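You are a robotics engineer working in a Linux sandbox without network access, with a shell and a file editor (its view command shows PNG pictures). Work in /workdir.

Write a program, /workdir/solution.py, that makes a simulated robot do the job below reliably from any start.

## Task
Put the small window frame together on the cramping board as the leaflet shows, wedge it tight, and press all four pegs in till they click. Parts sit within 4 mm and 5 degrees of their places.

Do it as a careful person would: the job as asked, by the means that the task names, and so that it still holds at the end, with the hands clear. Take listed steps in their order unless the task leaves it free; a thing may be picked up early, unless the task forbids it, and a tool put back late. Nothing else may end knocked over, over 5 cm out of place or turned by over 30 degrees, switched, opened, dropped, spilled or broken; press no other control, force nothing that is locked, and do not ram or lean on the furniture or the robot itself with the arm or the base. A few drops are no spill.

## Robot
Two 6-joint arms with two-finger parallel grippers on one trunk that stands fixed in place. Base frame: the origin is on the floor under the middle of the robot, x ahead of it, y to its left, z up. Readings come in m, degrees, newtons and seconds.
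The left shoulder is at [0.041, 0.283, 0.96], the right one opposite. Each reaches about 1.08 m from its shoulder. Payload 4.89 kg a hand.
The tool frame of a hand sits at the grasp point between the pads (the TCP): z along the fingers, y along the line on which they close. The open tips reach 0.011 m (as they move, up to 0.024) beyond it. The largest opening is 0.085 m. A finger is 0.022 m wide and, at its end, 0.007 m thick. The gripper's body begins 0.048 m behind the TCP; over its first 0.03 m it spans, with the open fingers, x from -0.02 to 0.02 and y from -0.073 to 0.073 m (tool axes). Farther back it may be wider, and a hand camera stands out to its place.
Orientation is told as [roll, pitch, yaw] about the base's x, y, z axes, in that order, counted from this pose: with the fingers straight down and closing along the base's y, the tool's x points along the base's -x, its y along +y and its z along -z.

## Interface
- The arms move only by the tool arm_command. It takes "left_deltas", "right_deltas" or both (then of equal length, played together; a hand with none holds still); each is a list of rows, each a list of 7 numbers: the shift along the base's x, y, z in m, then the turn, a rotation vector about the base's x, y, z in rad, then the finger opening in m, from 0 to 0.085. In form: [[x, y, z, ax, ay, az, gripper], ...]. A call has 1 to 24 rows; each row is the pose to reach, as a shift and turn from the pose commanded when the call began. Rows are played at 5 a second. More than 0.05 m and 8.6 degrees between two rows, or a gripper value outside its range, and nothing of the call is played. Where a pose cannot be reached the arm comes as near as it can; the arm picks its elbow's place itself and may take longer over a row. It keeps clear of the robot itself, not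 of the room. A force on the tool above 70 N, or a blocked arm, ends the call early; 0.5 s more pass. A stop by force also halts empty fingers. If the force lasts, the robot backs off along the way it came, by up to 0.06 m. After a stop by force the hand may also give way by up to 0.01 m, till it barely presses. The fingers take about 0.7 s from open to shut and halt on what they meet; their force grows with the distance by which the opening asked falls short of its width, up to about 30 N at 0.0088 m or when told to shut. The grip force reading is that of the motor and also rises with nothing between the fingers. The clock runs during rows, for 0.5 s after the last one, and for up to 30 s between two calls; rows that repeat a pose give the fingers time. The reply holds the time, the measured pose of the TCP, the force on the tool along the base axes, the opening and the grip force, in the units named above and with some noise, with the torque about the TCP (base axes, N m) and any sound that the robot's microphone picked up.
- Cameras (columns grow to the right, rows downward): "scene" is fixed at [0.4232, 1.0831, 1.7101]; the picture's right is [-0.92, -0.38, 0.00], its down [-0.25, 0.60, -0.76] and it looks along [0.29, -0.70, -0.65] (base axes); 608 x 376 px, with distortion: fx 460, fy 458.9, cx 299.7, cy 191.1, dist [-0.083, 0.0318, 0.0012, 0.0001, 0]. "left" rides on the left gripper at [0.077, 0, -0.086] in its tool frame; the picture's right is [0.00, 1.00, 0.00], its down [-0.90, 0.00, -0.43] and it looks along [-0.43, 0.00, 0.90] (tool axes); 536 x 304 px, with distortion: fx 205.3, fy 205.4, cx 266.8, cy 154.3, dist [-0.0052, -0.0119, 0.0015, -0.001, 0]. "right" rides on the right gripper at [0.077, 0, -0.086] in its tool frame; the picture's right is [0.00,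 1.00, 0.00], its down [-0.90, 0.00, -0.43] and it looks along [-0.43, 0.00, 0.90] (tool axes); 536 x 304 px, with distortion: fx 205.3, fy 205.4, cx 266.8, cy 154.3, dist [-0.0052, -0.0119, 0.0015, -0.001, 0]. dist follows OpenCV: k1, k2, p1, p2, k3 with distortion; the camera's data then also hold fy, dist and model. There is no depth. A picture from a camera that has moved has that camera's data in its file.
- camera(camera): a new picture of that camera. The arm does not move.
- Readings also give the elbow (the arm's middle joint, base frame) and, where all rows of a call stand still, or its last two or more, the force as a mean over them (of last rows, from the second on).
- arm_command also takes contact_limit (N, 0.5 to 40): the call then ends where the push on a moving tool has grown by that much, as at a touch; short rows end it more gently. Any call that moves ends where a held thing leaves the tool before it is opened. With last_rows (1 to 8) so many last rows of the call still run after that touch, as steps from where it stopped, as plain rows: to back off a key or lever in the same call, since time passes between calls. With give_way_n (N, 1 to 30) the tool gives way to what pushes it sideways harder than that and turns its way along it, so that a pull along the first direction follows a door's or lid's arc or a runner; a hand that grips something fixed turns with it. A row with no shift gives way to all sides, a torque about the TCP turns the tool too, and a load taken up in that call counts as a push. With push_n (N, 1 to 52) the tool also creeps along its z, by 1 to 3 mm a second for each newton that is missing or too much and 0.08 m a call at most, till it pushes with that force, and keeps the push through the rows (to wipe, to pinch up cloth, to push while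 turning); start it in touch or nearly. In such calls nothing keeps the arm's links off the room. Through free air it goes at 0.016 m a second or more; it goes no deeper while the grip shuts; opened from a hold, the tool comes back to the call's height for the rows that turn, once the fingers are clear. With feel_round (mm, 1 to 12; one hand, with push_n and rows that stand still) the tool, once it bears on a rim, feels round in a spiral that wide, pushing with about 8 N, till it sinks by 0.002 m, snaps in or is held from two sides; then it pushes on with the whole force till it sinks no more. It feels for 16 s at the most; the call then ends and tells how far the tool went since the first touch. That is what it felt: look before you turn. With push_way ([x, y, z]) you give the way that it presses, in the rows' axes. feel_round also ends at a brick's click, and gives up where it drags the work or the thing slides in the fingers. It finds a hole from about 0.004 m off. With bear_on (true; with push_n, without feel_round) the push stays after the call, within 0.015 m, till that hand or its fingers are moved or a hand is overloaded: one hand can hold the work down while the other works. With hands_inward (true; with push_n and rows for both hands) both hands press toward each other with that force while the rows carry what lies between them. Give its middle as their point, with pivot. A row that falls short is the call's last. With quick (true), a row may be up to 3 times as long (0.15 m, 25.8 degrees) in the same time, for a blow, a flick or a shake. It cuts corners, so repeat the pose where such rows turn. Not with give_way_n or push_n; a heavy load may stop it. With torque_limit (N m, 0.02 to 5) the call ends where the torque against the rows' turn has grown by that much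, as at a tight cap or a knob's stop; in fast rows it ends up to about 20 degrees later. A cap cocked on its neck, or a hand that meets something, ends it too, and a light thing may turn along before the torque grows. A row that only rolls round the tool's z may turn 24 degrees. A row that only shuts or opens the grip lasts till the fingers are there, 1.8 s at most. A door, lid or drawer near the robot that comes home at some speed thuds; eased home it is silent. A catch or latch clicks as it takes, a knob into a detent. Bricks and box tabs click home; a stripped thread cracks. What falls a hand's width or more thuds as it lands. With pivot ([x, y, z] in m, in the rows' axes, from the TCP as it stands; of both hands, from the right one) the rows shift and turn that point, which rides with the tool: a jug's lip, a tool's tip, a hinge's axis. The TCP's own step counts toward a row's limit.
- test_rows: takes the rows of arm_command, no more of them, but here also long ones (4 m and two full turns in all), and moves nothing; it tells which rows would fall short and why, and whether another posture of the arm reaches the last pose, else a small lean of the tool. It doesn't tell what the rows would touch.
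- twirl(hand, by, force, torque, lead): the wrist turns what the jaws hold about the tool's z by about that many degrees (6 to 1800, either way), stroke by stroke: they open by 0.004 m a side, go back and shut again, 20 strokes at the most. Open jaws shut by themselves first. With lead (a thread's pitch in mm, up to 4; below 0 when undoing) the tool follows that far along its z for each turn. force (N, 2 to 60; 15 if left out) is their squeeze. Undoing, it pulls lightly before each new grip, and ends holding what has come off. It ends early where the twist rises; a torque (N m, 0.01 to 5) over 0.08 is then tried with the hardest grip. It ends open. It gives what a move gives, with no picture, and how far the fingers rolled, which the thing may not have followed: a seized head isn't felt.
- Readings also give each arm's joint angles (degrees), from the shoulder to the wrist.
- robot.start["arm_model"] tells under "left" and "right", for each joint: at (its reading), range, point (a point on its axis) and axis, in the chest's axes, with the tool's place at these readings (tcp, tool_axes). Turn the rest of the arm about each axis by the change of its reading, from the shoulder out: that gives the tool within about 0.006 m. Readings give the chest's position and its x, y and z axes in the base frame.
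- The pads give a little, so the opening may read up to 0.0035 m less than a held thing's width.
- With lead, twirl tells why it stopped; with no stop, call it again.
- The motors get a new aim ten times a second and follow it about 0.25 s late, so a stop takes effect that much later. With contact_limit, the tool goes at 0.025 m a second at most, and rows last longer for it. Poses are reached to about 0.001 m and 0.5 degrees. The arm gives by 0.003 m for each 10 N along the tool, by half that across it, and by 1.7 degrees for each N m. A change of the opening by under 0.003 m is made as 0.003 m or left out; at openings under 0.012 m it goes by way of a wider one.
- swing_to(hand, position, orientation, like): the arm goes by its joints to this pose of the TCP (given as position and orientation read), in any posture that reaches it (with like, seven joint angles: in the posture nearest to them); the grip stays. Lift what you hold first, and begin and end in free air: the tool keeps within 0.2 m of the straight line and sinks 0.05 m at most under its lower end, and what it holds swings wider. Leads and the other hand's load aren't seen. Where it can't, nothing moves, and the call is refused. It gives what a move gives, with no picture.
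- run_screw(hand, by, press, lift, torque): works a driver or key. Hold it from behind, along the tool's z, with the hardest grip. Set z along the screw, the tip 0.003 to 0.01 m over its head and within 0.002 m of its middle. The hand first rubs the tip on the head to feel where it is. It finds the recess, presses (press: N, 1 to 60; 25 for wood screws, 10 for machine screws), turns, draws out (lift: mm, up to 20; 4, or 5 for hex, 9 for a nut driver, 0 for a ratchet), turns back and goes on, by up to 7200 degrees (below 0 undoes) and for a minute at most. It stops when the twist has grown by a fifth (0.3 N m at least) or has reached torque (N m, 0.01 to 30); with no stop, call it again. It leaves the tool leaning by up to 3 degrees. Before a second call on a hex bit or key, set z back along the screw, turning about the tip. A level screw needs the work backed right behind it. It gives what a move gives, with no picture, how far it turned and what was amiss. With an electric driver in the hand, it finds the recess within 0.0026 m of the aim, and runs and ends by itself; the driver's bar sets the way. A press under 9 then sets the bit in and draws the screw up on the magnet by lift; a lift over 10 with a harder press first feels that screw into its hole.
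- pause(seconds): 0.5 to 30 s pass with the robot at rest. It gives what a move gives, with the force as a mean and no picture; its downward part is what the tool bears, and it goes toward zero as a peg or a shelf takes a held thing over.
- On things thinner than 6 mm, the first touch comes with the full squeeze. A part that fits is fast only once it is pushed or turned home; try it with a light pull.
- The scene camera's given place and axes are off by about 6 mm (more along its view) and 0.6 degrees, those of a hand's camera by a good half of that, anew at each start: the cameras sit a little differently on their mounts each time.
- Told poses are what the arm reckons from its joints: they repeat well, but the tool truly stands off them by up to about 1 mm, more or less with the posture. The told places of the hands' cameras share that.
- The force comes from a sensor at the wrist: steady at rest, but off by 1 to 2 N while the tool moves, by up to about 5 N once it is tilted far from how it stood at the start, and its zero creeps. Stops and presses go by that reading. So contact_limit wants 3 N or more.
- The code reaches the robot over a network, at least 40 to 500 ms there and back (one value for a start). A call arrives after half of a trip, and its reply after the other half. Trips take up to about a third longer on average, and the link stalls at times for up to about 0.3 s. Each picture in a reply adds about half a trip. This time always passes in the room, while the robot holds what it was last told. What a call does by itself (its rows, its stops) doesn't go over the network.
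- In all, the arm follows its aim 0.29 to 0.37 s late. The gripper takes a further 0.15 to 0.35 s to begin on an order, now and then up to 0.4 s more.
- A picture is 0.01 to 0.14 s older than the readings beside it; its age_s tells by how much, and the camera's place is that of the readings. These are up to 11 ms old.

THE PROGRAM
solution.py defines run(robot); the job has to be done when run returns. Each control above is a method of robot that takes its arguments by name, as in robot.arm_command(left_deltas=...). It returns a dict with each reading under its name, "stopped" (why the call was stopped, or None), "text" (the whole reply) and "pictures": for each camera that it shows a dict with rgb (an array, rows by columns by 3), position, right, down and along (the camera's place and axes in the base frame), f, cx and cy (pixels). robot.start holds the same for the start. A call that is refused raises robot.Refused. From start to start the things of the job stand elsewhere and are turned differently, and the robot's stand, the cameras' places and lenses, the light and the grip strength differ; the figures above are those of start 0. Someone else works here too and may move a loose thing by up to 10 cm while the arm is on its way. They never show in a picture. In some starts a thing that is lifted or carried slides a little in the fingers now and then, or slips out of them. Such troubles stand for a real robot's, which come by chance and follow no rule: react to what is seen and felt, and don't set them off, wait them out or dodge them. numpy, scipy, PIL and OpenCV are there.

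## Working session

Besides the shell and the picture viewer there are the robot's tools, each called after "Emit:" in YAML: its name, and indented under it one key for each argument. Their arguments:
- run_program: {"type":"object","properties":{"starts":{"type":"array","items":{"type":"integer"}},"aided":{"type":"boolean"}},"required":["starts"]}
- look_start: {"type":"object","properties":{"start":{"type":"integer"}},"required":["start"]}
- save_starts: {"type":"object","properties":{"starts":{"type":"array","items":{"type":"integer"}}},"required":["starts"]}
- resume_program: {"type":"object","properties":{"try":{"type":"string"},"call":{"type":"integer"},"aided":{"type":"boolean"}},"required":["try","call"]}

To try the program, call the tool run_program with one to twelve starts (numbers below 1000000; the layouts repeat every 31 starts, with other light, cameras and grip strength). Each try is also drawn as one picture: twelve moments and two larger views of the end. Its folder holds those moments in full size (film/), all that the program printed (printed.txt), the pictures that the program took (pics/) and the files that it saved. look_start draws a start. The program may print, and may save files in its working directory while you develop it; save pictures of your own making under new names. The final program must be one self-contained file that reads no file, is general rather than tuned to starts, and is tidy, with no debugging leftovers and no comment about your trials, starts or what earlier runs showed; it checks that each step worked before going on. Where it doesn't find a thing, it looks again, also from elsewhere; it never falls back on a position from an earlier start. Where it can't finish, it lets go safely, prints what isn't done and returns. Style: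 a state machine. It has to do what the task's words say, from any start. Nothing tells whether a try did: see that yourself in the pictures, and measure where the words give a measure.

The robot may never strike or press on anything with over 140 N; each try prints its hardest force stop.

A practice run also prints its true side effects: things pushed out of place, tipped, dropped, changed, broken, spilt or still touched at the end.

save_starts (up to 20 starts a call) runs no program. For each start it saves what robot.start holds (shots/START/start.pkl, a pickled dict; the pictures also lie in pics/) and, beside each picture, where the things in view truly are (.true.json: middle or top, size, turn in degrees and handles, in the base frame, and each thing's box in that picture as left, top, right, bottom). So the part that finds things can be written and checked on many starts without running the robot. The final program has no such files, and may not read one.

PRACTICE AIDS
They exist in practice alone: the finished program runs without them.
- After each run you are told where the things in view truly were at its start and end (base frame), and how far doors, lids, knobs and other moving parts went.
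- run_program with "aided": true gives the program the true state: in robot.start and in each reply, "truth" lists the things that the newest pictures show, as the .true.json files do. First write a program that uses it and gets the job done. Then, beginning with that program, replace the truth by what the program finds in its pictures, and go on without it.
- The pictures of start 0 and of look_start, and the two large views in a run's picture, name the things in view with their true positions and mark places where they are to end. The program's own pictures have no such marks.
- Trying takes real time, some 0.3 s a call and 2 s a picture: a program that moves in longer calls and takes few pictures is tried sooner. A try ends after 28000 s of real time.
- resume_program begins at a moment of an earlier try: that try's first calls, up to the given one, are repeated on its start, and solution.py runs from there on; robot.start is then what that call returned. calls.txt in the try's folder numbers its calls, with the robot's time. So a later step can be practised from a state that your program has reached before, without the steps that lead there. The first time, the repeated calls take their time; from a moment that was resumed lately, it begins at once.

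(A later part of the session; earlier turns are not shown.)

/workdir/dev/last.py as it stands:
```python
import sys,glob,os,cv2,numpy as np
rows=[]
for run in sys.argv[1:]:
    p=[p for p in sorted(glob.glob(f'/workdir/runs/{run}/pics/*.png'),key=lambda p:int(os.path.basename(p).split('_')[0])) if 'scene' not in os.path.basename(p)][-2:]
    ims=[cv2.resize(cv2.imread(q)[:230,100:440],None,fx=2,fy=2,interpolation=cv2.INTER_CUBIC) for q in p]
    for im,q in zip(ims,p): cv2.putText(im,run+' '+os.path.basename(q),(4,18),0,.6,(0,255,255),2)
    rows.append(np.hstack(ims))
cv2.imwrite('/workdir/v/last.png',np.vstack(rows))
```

View /workdir/v/last.png

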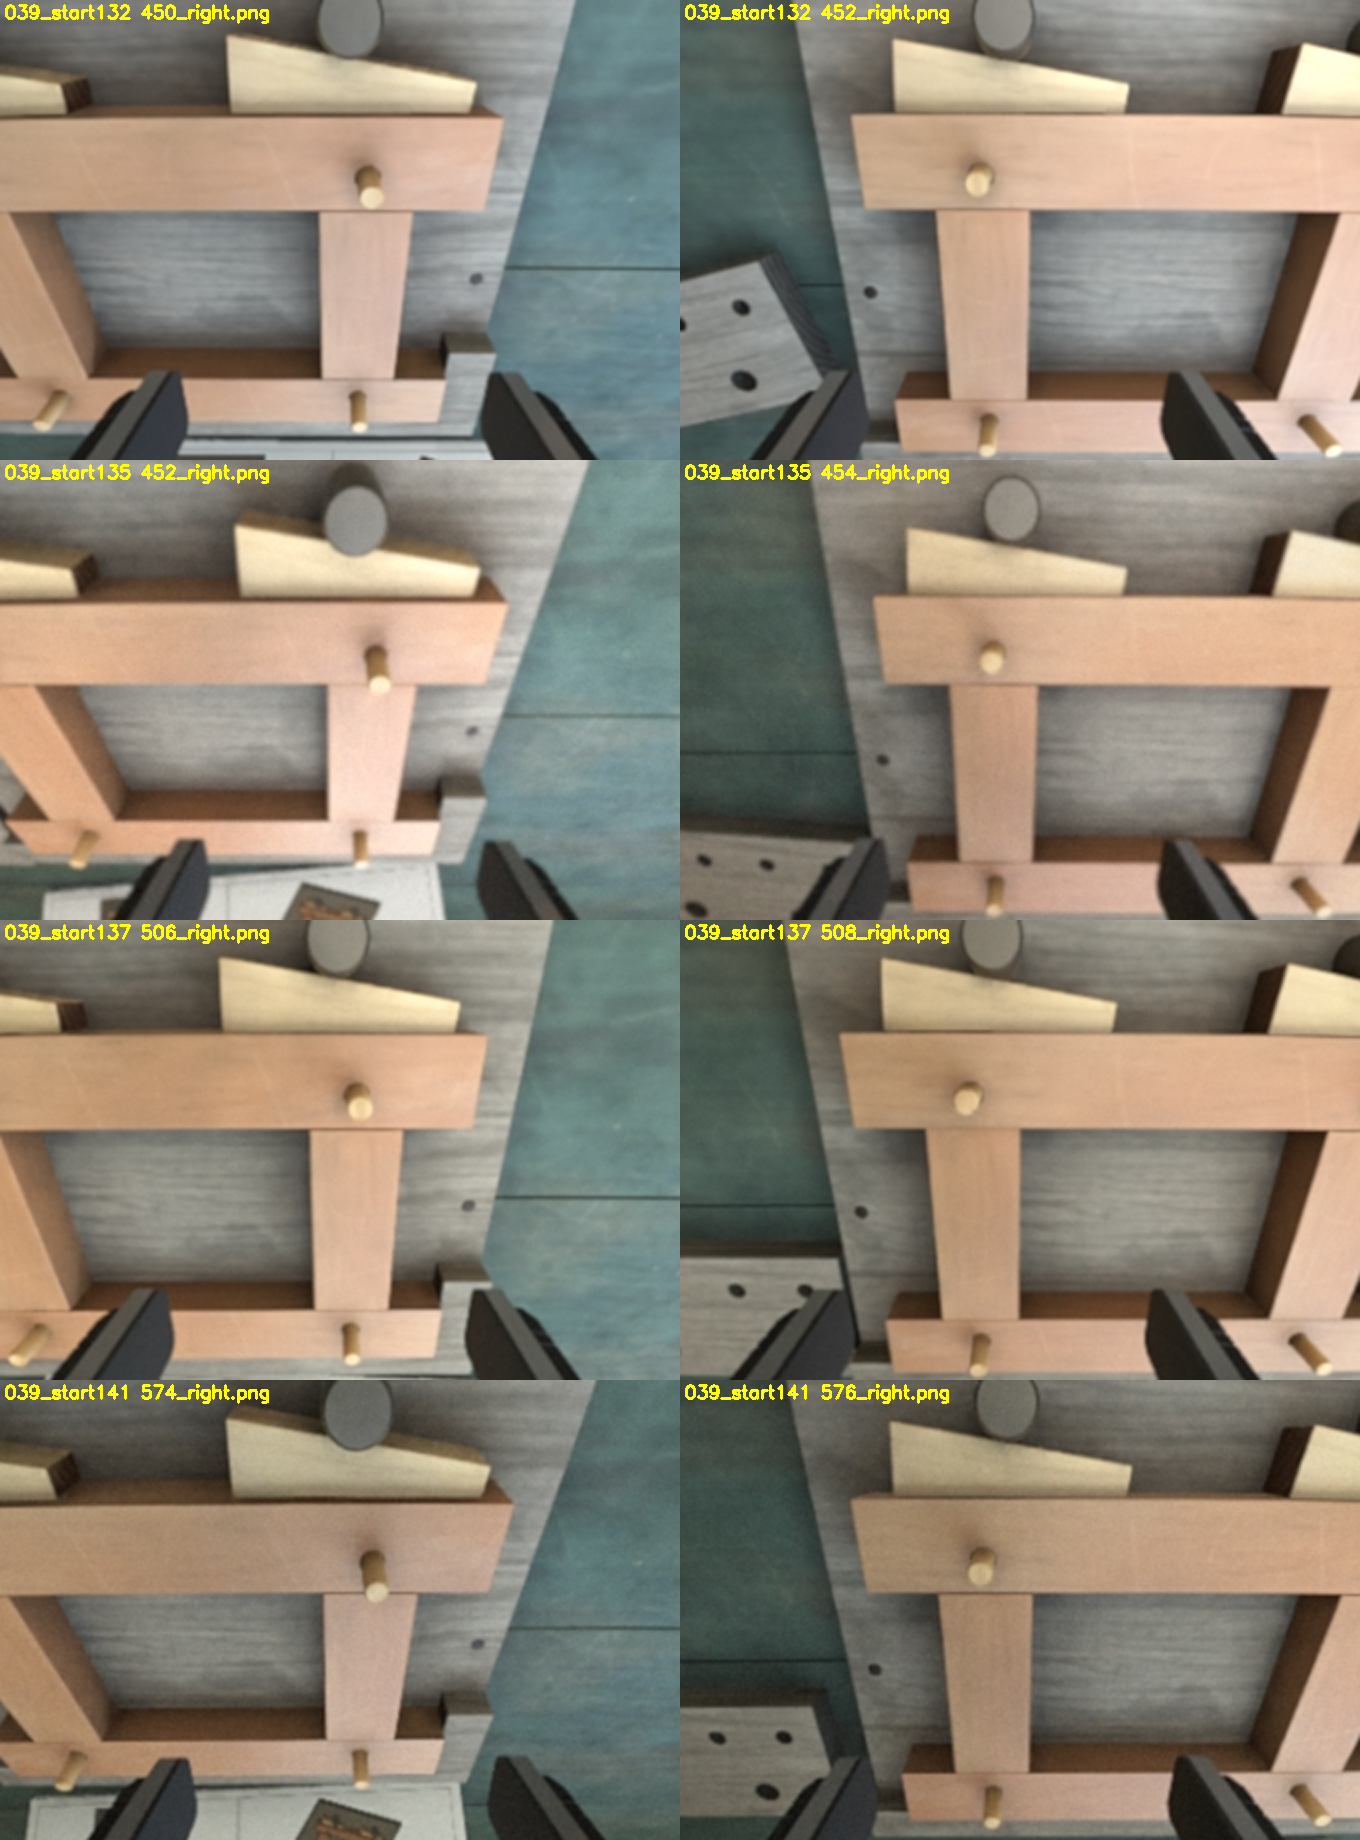

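Emit:
run_program:
  starts: [144,145,146,147,148,149,150,151,152,153]

```text
start 144: the program ran to its end; ended at 809 s after 412 calls; force stops 0; side effects: none; picture: runs/040_start144/film.png
truly, at the start (base frame, m): frame stile middle [0.786, 0.171, 0.755], turned 180.0 degrees; frame rail middle [0.702, -0.304, 0.755], turned -1.0 degrees; cramp wedge middle [0.709, 0.38, 0.752], turned -88.0 degrees; frame stile middle [0.808, 0.247, 0.755], turned 180.0 degrees; frame rail middle [0.71, -0.473, 0.755], turned 54.0 degrees; cramp wedge middle [0.927, 0.334, 0.752], turned -54.0 degrees; round dog middle [1.049, -0.475, 0.77], turned -144.0 degrees; round dog middle [0.825, -0.457, 0.77], turned -35.0 degrees; frame peg middle [0.94, -0.313, 0.773], turned -19.0 degrees; frame peg middle [0.926, -0.355, 0.773], turned -19.0 degrees; frame peg middle [0.912, -0.396, 0.773], turned -19.0 degrees; frame peg middle [0.898, -0.438, 0.773], turned -19.0 degrees; peg block middle [0.942, -0.383, 0.752], turned -109.0 degrees
truly, at the end (base frame, m): frame stile middle [0.908, -0.08, 0.777], turned 90.0 degrees; frame rail middle [0.833, -0.174, 0.777], turned 0.0 degrees; cramp wedge middle [0.728, -0.162, 0.774], turned -95.0 degrees; frame stile middle [0.758, -0.08, 0.777], turned -90.0 degrees; frame rail middle [0.833, 0.015, 0.777], turned 0.0 degrees; cramp wedge middle [0.728, 0.007, 0.774], turned -95.0 degrees; round dog middle [0.705, -0.165, 0.772], turned -133.0 degrees; round dog middle [0.705, 0.005, 0.772], turned 6.0 degrees; frame peg middle [0.763, -0.175, 0.791], turned -12.0 degrees; frame peg middle [0.903, -0.175, 0.791], turned -7.0 degrees; frame peg middle [0.903, 0.015, 0.791], turned 14.0 degrees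; frame peg middle [0.763, 0.015, 0.791], turned 8.0 degrees
The frame is together, wedged and pegged.

start 145: the program ran to its end; ended at 920 s after 431 calls; force stops 0; side effects: none; picture: runs/040_start145/film.png
truly, at the start (base frame, m): frame stile middle [0.821, 0.217, 0.755], turned -179.0 degrees; frame rail middle [0.919, -0.476, 0.755], turned 163.0 degrees; cramp wedge middle [0.71, 0.46, 0.752], turned 12.0 degrees; frame stile middle [0.776, 0.287, 0.755], turned 180.0 degrees; frame rail middle [0.852, -0.305, 0.755], turned -91.0 degrees; cramp wedge middle [0.904, 0.368, 0.752], turned -23.0 degrees; round dog middle [0.663, -0.311, 0.77], turned 176.0 degrees; round dog middle [0.713, -0.377, 0.77], turned -95.0 degrees; frame peg middle [0.926, -0.238, 0.773], turned 2.0 degrees; frame peg middle [0.927, -0.282, 0.773], turned 2.0 degrees; frame peg middle [0.929, -0.326, 0.773], turned 2.0 degrees; frame peg middle [0.931, -0.37, 0.773], turned 2.0 degrees; power switch middle [0.394, -0.72, 0.875], turned to 90.0 degrees (shut 0.0, open 90.0); planer plug middle [0.433, -0.66, 0.62], turned -90.0 degrees
truly, at the end (base frame, m): frame stile middle [0.758, -0.029, 0.777], turned -90.0 degrees; frame rail middle [0.833, 0.065, 0.777], turned 180.0 degrees; cramp wedge middle [0.728, 0.058, 0.774], turned -95.0 degrees; frame stile middle [0.908, -0.03, 0.777], turned 90.0 degrees; frame rail middle [0.833, -0.125, 0.777], turned 180.0 degrees; cramp wedge middle [0.728, -0.113, 0.774], turned -95.0 degrees; round dog middle [0.705, 0.055, 0.772], turned -161.0 degrees; round dog middle [0.705, -0.115, 0.772], turned -71.0 degrees; frame peg middle [0.763, -0.124, 0.791], turned -20.0 degrees; frame peg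 middle [0.763, 0.066, 0.791], turned 15.0 degrees; frame peg middle [0.903, 0.065, 0.791], turned 31.0 degrees; frame peg middle [0.903, -0.125, 0.791], turned 29.0 degrees; baluster middle [0.738, 0.68, 0.829], turned -90.0 degrees; planer plug middle [0.433, -0.66, 0.62], turned -90.0 degrees
truly, parts that move: power switch turns from 0 (shut) to 90 (open) degrees: 90 at the start, 90 to 90 on the way, 90 at the end
far stile: the fingers came down on something
The frame is together, wedged and pegged.

start 146: the program ran to its end; ended at 950 s after 422 calls; force stops 0; side effects: none; picture: runs/040_start146/film.png
truly, at the start (base frame, m): frame stile middle [0.802, 0.191, 0.755], turned -176.0 degrees; frame rail middle [0.739, -0.465, 0.755], turned 22.0 degrees; cramp wedge middle [0.772, 0.468, 0.752], turned 104.0 degrees; frame stile middle [0.817, 0.294, 0.755], turned -180.0 degrees; frame rail middle [0.719, -0.367, 0.755], turned -1.0 degrees; cramp wedge middle [0.924, 0.417, 0.752], turned -5.0 degrees; round dog middle [0.997, -0.288, 0.77], turned 75.0 degrees; round dog middle [0.775, -0.251, 0.77], turned 86.0 degrees; frame peg middle [0.879, -0.308, 0.773], turned 6.0 degrees; frame peg middle [0.884, -0.351, 0.773], turned 6.0 degrees; frame peg middle [0.888, -0.395, 0.773], turned 6.0 degrees; frame peg middle [0.893, -0.439, 0.773], turned 6.0 degrees; peg block middle [0.91, -0.371, 0.752], turned -84.0 degrees
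truly, at the end (base frame, m): frame stile middle [0.758, -0.03, 0.777], turned -90.0 degrees; frame rail middle [0.833, -0.125, 0.777], turned 0.0 degrees; cramp wedge middle [0.728, -0.113, 0.774], turned -95.0 degrees; frame stile middle [0.908, -0.03, 0.777], turned 90.0 degrees; frame rail middle [0.833, 0.065, 0.777], turned 0.0 degrees; cramp wedge middle [0.728, 0.057, 0.774], turned -95.0 degrees; round dog middle [0.705, -0.115, 0.772], turned 98.0 degrees; round dog middle [0.705, 0.055, 0.772], turned 98.0 degrees; frame peg middle [0.763, 0.065, 0.791], turned 37.0 degrees; frame peg middle [0.903, -0.125, 0.791], turned 25.0 degrees; frame peg middle [0.763, -0.125, 0.791], turned 23.0 degrees; frame peg middle [0.903, 0.065, 0.791], turned 43.0 degrees; baluster middle [0.738, 0.68, 0.829], turned -90.0 degrees; planer plug middle [0.433, -0.66, 0.62], turned -90.0 degrees
The frame is together, wedged and pegged.

start 147: the program ran to its end; ended at 826 s after 408 calls; force stops 0; side effects: none; picture: runs/040_start147/film.png
truly, at the start (base frame, m): frame stile middle [0.778, 0.221, 0.755], turned 177.0 degrees; frame rail middle [0.647, -0.278, 0.755], turned 97.0 degrees; cramp wedge middle [0.782, 0.404, 0.752], turned 84.0 degrees; frame stile middle [0.949, 0.463, 0.755], turned 80.0 degrees; frame rail middle [0.737, -0.466, 0.755], turned 132.0 degrees; cramp wedge middle [0.705, 0.512, 0.752], turned 70.0 degrees; round dog middle [0.768, -0.299, 0.77], turned 130.0 degrees; round dog middle [1.025, -0.338, 0.77], turned 169.0 degrees; frame peg middle [0.87, -0.306, 0.773], turned 13.0 degrees; frame peg middle [0.88, -0.349, 0.773], turned 13.0 degrees; frame peg middle [0.89, -0.392, 0.773], turned 13.0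 degrees; frame peg middle [0.9, -0.435, 0.773], turned 13.0 degrees; peg block middle [0.908, -0.365, 0.752], turned -77.0 degrees
truly, at the end (base frame, m): frame stile middle [0.908, -0.03, 0.777], turned 90.0 degrees; frame rail middle [0.833, -0.124, 0.777], turned 180.0 degrees; cramp wedge middle [0.727, -0.114, 0.774], turned -95.0 degrees; frame stile middle [0.758, -0.028, 0.777], turned -90.0 degrees; frame rail middle [0.833, 0.066, 0.777], turned 179.0 degrees; cramp wedge middle [0.728, 0.057, 0.774], turned -95.0 degrees; round dog middle [0.705, 0.055, 0.772], turned 156.0 degrees; round dog middle [0.705, -0.115, 0.772], turned -177.0 degrees; frame peg middle [0.763, -0.123, 0.791], turned 25.0 degrees; frame peg middle [0.903, 0.065, 0.791], turned 44.0 degrees; frame peg middle [0.763, 0.067, 0.791], turned 37.0 degrees; frame peg middle [0.903, -0.125, 0.791], turned 38.0 degrees; power switch middle [0.394, -0.72, 0.875], turned to 90.0 degrees (shut 0.0, open 90.0); baluster middle [0.738, 0.68, 0.829], turned -90.0 degrees; planer plug middle [0.433, -0.66, 0.62], turned -90.0 degrees
truly, parts that move: power switch turns from 0 (shut) to 90 (open) degrees: 90 at the start, 90 to 90 on the way, 90 at the end
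The frame is together, wedged and pegged.

start 148: the program ran to its end; ended at 922 s after 443 calls; force stops 0; side effects: none; picture: runs/040_start148/film.png
truly, at the start (base frame, m): frame stile middle [0.806, 0.133, 0.755], turned -177.0 degrees; frame rail middle [0.743, -0.343, 0.755], turned 8.0 degrees; cramp wedge middle [0.73, 0.372, 0.752], turned -61.0 degrees; frame stile middle [0.857, 0.228, 0.755], turned -170.0 degrees; frame rail middle [0.729, -0.492, 0.755], turned -90.0 degrees; cramp wedge middle [0.81, 0.063, 0.752], turned 8.0 degrees; round dog middle [0.906, -0.596, 0.77], turned -167.0 degrees; round dog middle [0.968, -0.248, 0.77], turned -67.0 degrees; frame peg middle [0.908, -0.394, 0.773], turned -1.0 degrees; frame peg middle [0.907, -0.438, 0.773], turned -1.0 degrees; frame peg middle [0.907, -0.482, 0.773], turned -1.0 degrees; frame peg middle [0.906, -0.526, 0.773], turned -1.0 degrees
truly, at the end (base frame, m): frame stile middle [0.908, -0.13, 0.777], turned 90.0 degrees; frame rail middle [0.833, -0.225, 0.777], turned 0.0 degrees; cramp wedge middle [0.728, -0.042, 0.774], turned -95.0 degrees; frame stile middle [0.758, -0.13, 0.777], turned -90.0 degrees; frame rail middle [0.833, -0.035, 0.777], turned 0.0 degrees; cramp wedge middle [0.728, -0.212, 0.774], turned -95.0 degrees; round dog middle [0.705, -0.045, 0.772], turned -124.0 degrees; round dog middle [0.705, -0.215, 0.772], turned -60.0 degrees; frame peg middle [0.763, -0.225, 0.791], turned 16.0 degrees; baluster middle [0.738, 0.58, 0.829], turned -90.0 degrees; drilled block middle [0.738, 0.58, 0.752], turned -90.0 degrees
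truly, parts that move: power switch turns from 0 (shut) to 90 (open) degrees: 90 at the start, 90 to 90 on the way, 90 at the end
near stile: the stile slipped from the fingers
The frame is together, wedged and pegged.

start 149: the program ran to its end; ended at 905 s after 453 calls; force stops 0; side effects: none; picture: runs/040_start149/film.png
truly, at the start (base frame, m): frame stile middle [0.913, 0.188, 0.755], turned 175.0 degrees; frame rail middle [0.774, -0.481, 0.755], turned 173.0 degrees; cramp wedge middle [0.74, 0.306, 0.752], turned -167.0 degrees; frame stile middle [0.959, 0.29, 0.755], turned 170.0 degrees; frame rail middle [0.769, -0.379, 0.755], turned -172.0 degrees; cramp wedge middle [0.891, 0.407, 0.752], turned -87.0 degrees; round dog middle [0.855, -0.261, 0.77], turned 157.0 degrees; round dog middle [0.8, -0.259, 0.77], turned -103.0 degrees; frame peg middle [0.945, -0.247, 0.773], turned -3.0 degrees; frame peg middle [0.943, -0.291, 0.773], turned -3.0 degrees; frame peg middle [0.942, -0.335, 0.773], turned -3.0 degrees; frame peg middle [0.94, -0.379, 0.773], turned -3.0 degrees; peg block middle [0.966, -0.314, 0.752], turned -93.0 degrees
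truly, at the end (base frame, m): frame stile middle [0.808, -0.03, 0.777], turned -90.0 degrees; frame rail middle [0.883, -0.125, 0.777], turned 180.0 degrees; cramp wedge middle [0.777, 0.056, 0.774], turned -95.0 degrees; frame stile middle [0.958, -0.03, 0.777], turned 90.0 degrees; frame rail middle [0.882, 0.065, 0.777], turned -180.0 degrees; cramp wedge middle [0.778, -0.113, 0.774], turned -95.0 degrees; round dog middle [0.755, -0.115, 0.772], turned 175.0 degrees; round dog middle [0.755, 0.055, 0.772], turned -75.0 degrees; frame peg middle [0.813, -0.125, 0.791], turned 0.0 degrees; frame peg middle [0.812, 0.065, 0.791], turned 23.0 degrees; frame peg middle [0.953, 0.065, 0.791], turned 21.0 degrees; frame peg middle [0.953, -0.125, 0.791], turned 23.0 degrees; power switch middle [0.444, -0.72, 0.875], turned to 90.0 degrees (shut 0.0, open 90.0)
truly, parts that move: power switch turns from 0 (shut) to 90 (open) degrees: 90 at the start, 90 to 90 on the way, 90 at the end
left rail: the rail slipped from the fingers
near stile: the fingers came down on something
The frame is together, wedged and pegged.

start 150: the program ran to its end; ended at 817 s after 429 calls; force stops 0; side effects: none; picture: runs/040_start150/film.png
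truly, at the start (base frame, m): frame stile middle [0.789, 0.118, 0.755], turned -179.0 degrees; frame rail middle [0.732, -0.369, 0.755], turned 13.0 degrees; cramp wedge middle [0.782, 0.204, 0.752], turned 136.0 degrees; frame stile middle [0.827, 0.411, 0.755], turned 178.0 degrees; frame rail middle [0.729, -0.551, 0.755], turned -57.0 degrees; cramp wedge middle [0.628, 0.245, 0.752], turned 98.0 degrees; round dog middle [1.05, -0.534, 0.77], turned 57.0 degrees; round dog middle [0.858, -0.424, 0.77], turned -12.0 degrees; frame peg middle [0.908, -0.413, 0.773], turned 6.0 degrees; frame peg middle [0.913, -0.457, 0.773], turned 6.0 degrees; frame peg middle [0.917, -0.501, 0.773], turned 6.0 degrees; frame peg middle [0.922, -0.545, 0.773], turned 6.0 degrees
truly, at the end (base frame, m): frame stile middle [0.908, -0.13, 0.777], turned 90.0 degrees; frame rail middle [0.833, -0.035, 0.777], turned 0.0 degrees; cramp wedge middle [0.727, -0.213, 0.774], turned -95.0 degrees; frame stile middle [0.758, -0.13, 0.777], turned -90.0 degrees; frame rail middle [0.832, -0.225, 0.777], turned 0.0 degrees; cramp wedge middle [0.728, -0.042, 0.774], turned -95.0 degrees; round dog middle [0.705, -0.215, 0.772], turned 77.0 degrees; round dog middle [0.705, -0.045, 0.772], turned 15.0 degrees; frame peg middle [0.903, -0.035, 0.791], turned 36.0 degrees; frame peg middle [0.763, -0.035, 0.791], turned 49.0 degrees; frame peg middle [0.902, -0.225, 0.791], turned 17.0 degrees; frame peg middle [0.762, -0.225, 0.791], turned 39.0 degrees; baluster middle [0.738, 0.58, 0.829], turned -90.0 degrees; drilled block middle [0.738, 0.58, 0.752], turned -90.0 degrees
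truly, parts that move: power switch turns from 0 (shut) to 90 (open) degrees: 90 at the start, 90 to 90 on the way, 90 at the end
near stile: the fingers came down on something
The frame is together, wedged and pegged.

start 151: the program ran to its end; ended at 975 s after 457 calls; force stops 0; side effects: none; picture: runs/040_start151/film.png
truly, at the start (base frame, m): frame stile middle [0.968, 0.342, 0.755], turned 16.0 degrees; frame rail middle [0.719, -0.165, 0.755], turned 7.0 degrees; cramp wedge middle [0.683, 0.413, 0.752], turned -13.0 degrees; frame stile middle [0.823, 0.494, 0.755], turned -7.0 degrees; frame rail middle [0.748, -0.301, 0.755], turned -83.0 degrees; cramp wedge middle [0.744, 0.307, 0.752], turned -102.0 degrees; round dog middle [1.005, -0.311, 0.77], turned 6.0 degrees; round dog middle [0.875, -0.369, 0.77], turned 142.0 degrees; frame peg middle [0.875, -0.159, 0.773], turned -5.0 degrees; frame peg middle [0.872, -0.203, 0.773], turned -5.0 degrees; frame peg middle [0.868, -0.247, 0.773], turned -5.0 degrees; frame peg middle [0.865, -0.29, 0.773], turned -5.0 degrees
truly, at the end (base frame, m): frame stile middle [0.758, 0.071, 0.777], turned -90.0 degrees; frame rail middle [0.833, 0.166, 0.777], turned 0.0 degrees; cramp wedge middle [0.728, 0.157, 0.774], turned -95.0 degrees; frame stile middle [0.908, 0.07, 0.777], turned 90.0 degrees; frame rail middle [0.833, -0.024, 0.777], turned 0.0 degrees; cramp wedge middle [0.728, -0.013, 0.774], turned -95.0 degrees; round dog middle [0.705, -0.015, 0.772], turned 31.0 degrees; round dog middle [0.705, 0.155, 0.772], turned -177.0 degrees; frame peg middle [0.903, 0.165, 0.791], turned 28.0 degrees; frame peg middle [0.903, -0.025, 0.791], turned 8.0 degrees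; frame peg middle [0.763, -0.024, 0.791], turned 12.0 degrees; frame peg middle [0.763, 0.166, 0.791], turned 16.0 degrees; power switch middle [0.394, -0.62, 0.875], turned to 90.0 degrees (shut 0.0, open 90.0); planer plug middle [0.433, -0.56, 0.62], turned -90.0 degrees
truly, parts that move: power switch turns from 0 (shut) to 90 (open) degrees: 90 at the start, 90 to 90 on the way, 90 at the end
left rail: the fingers came down on something
The frame is together, wedged and pegged.

start 152: the program ran to its end; ended at 779 s after 412 calls; force stops 0; side effects: none; picture: runs/040_start152/film.png
truly, at the start (base frame, m): frame stile middle [0.854, 0.124, 0.755], turned 178.0 degrees; frame rail middle [0.741, -0.384, 0.755], turned 5.0 degrees; cramp wedge middle [0.769, 0.285, 0.752], turned -47.0 degrees; frame stile middle [0.774, 0.2, 0.755], turned 178.0 degrees; frame rail middle [0.75, -0.515, 0.755], turned 171.0 degrees; cramp wedge middle [1.019, 0.268, 0.752], turned -20.0 degrees; round dog middle [1.042, -0.457, 0.77], turned -117.0 degrees; round dog middle [0.764, -0.323, 0.77], turned -138.0 degrees; frame peg middle [0.888, -0.354, 0.773], turned 0.0 degrees; frame peg middle [0.887, -0.398, 0.773], turned 0.0 degrees; frame peg middle [0.887, -0.442, 0.773], turned 0.0 degrees; frame peg middle [0.887, -0.486, 0.773], turned 0.0 degrees; peg block middle [0.911, -0.42, 0.752], turned -90.0 degrees
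truly, at the end (base frame, m): frame stile middle [0.758, -0.13, 0.777], turned -90.0 degrees; frame rail middle [0.833, -0.225, 0.777], turned 0.0 degrees; cramp wedge middle [0.728, -0.042, 0.774], turned -95.0 degrees; frame stile middle [0.908, -0.13, 0.777], turned 90.0 degrees; frame rail middle [0.833, -0.035, 0.777], turned 180.0 degrees; cramp wedge middle [0.728, -0.212, 0.774], turned -95.0 degrees; round dog middle [0.705, -0.215, 0.772], turned -93.0 degrees; round dog middle [0.705, -0.045, 0.772], turned -116.0 degrees; frame peg middle [0.903, -0.035, 0.791], turned 35.0 degrees; frame peg middle [0.903, -0.225, 0.791], turned 14.0 degrees; frame peg middle [0.763, -0.035, 0.791], turned 29.0 degrees; frame peg middle [0.763, -0.225, 0.791], turned 13.0 degrees; baluster middle [0.738, 0.58, 0.829], turned -90.0 degrees; drilled block middle [0.738, 0.58, 0.752], turned -90.0 degrees
truly, parts that move: power switch turns from 0 (shut) to 90 (open) degrees: 90 at the start, 90 to 90 on the way, 90 at the end
The frame is together, wedged and pegged.

start 153: the program ran to its end; ended at 853 s after 409 calls; force stops 0; side effects: none; picture: runs/040_start153/film.png
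truly, at the start (base frame, m): frame stile middle [0.806, 0.301, 0.755], turned 174.0 degrees; frame rail middle [0.9, -0.371, 0.755], turned 2.0 degrees; cramp wedge middle [0.769, 0.547, 0.752], turned -115.0 degrees; frame stile middle [0.9, 0.396, 0.755], turned -1.0 degrees; frame rail middle [0.684, -0.212, 0.755], turned 113.0 degrees; cramp wedge middle [0.998, 0.52, 0.752], turned -121.0 degrees; round dog middle [0.967, 0.116, 0.77], turned -34.0 degrees; round dog middle [0.771, -0.134, 0.77], turned 56.0 degrees; frame peg middle [0.926, -0.17, 0.773], turned 4.0 degrees; frame peg middle [0.929, -0.213, 0.773], turned 4.0 degrees; frame peg middle [0.933, -0.257, 0.773], turned 4.0 degrees; frame peg middle [0.936, -0.301, 0.773], turned 4.0 degrees
truly, at the end (base frame, m): frame stile middle [0.908, 0.07, 0.777], turned 90.0 degrees; frame rail middle [0.833, 0.165, 0.777], turned 0.0 degrees; cramp wedge middle [0.728, 0.157, 0.774], turned -95.0 degrees; frame stile middle [0.758, 0.071, 0.777], turned -90.0 degrees; frame rail middle [0.833, -0.024, 0.777], turned -180.0 degrees; cramp wedge middle [0.728, -0.013, 0.774], turned -95.0 degrees; round dog middle [0.705, -0.015, 0.772], turned -56.0 degrees; round dog middle [0.705, 0.155, 0.772], turned 77.0 degrees; frame peg middle [0.903, -0.025, 0.791], turned 14.0 degrees; frame peg middle [0.763, -0.024, 0.791], turned 12.0 degrees; frame peg middle [0.763, 0.166, 0.791], turned 30.0 degrees; frame peg middle [0.903, 0.165, 0.791], turned 37.0 degrees; power switch middle [0.394, -0.62, 0.875], turned to 90.0 degrees (shut 0.0, open 90.0); planer plug middle [0.433, -0.56, 0.62], turned -90.0 degrees
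truly, parts that move: power switch turns from 0 (shut) to 90 (open) degrees: 90 at the start, 90 to 90 on the way, 90 at the end
The frame is together, wedged and pegged.
```

```bash
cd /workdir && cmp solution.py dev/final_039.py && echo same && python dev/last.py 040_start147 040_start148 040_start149
```

```text
same
```

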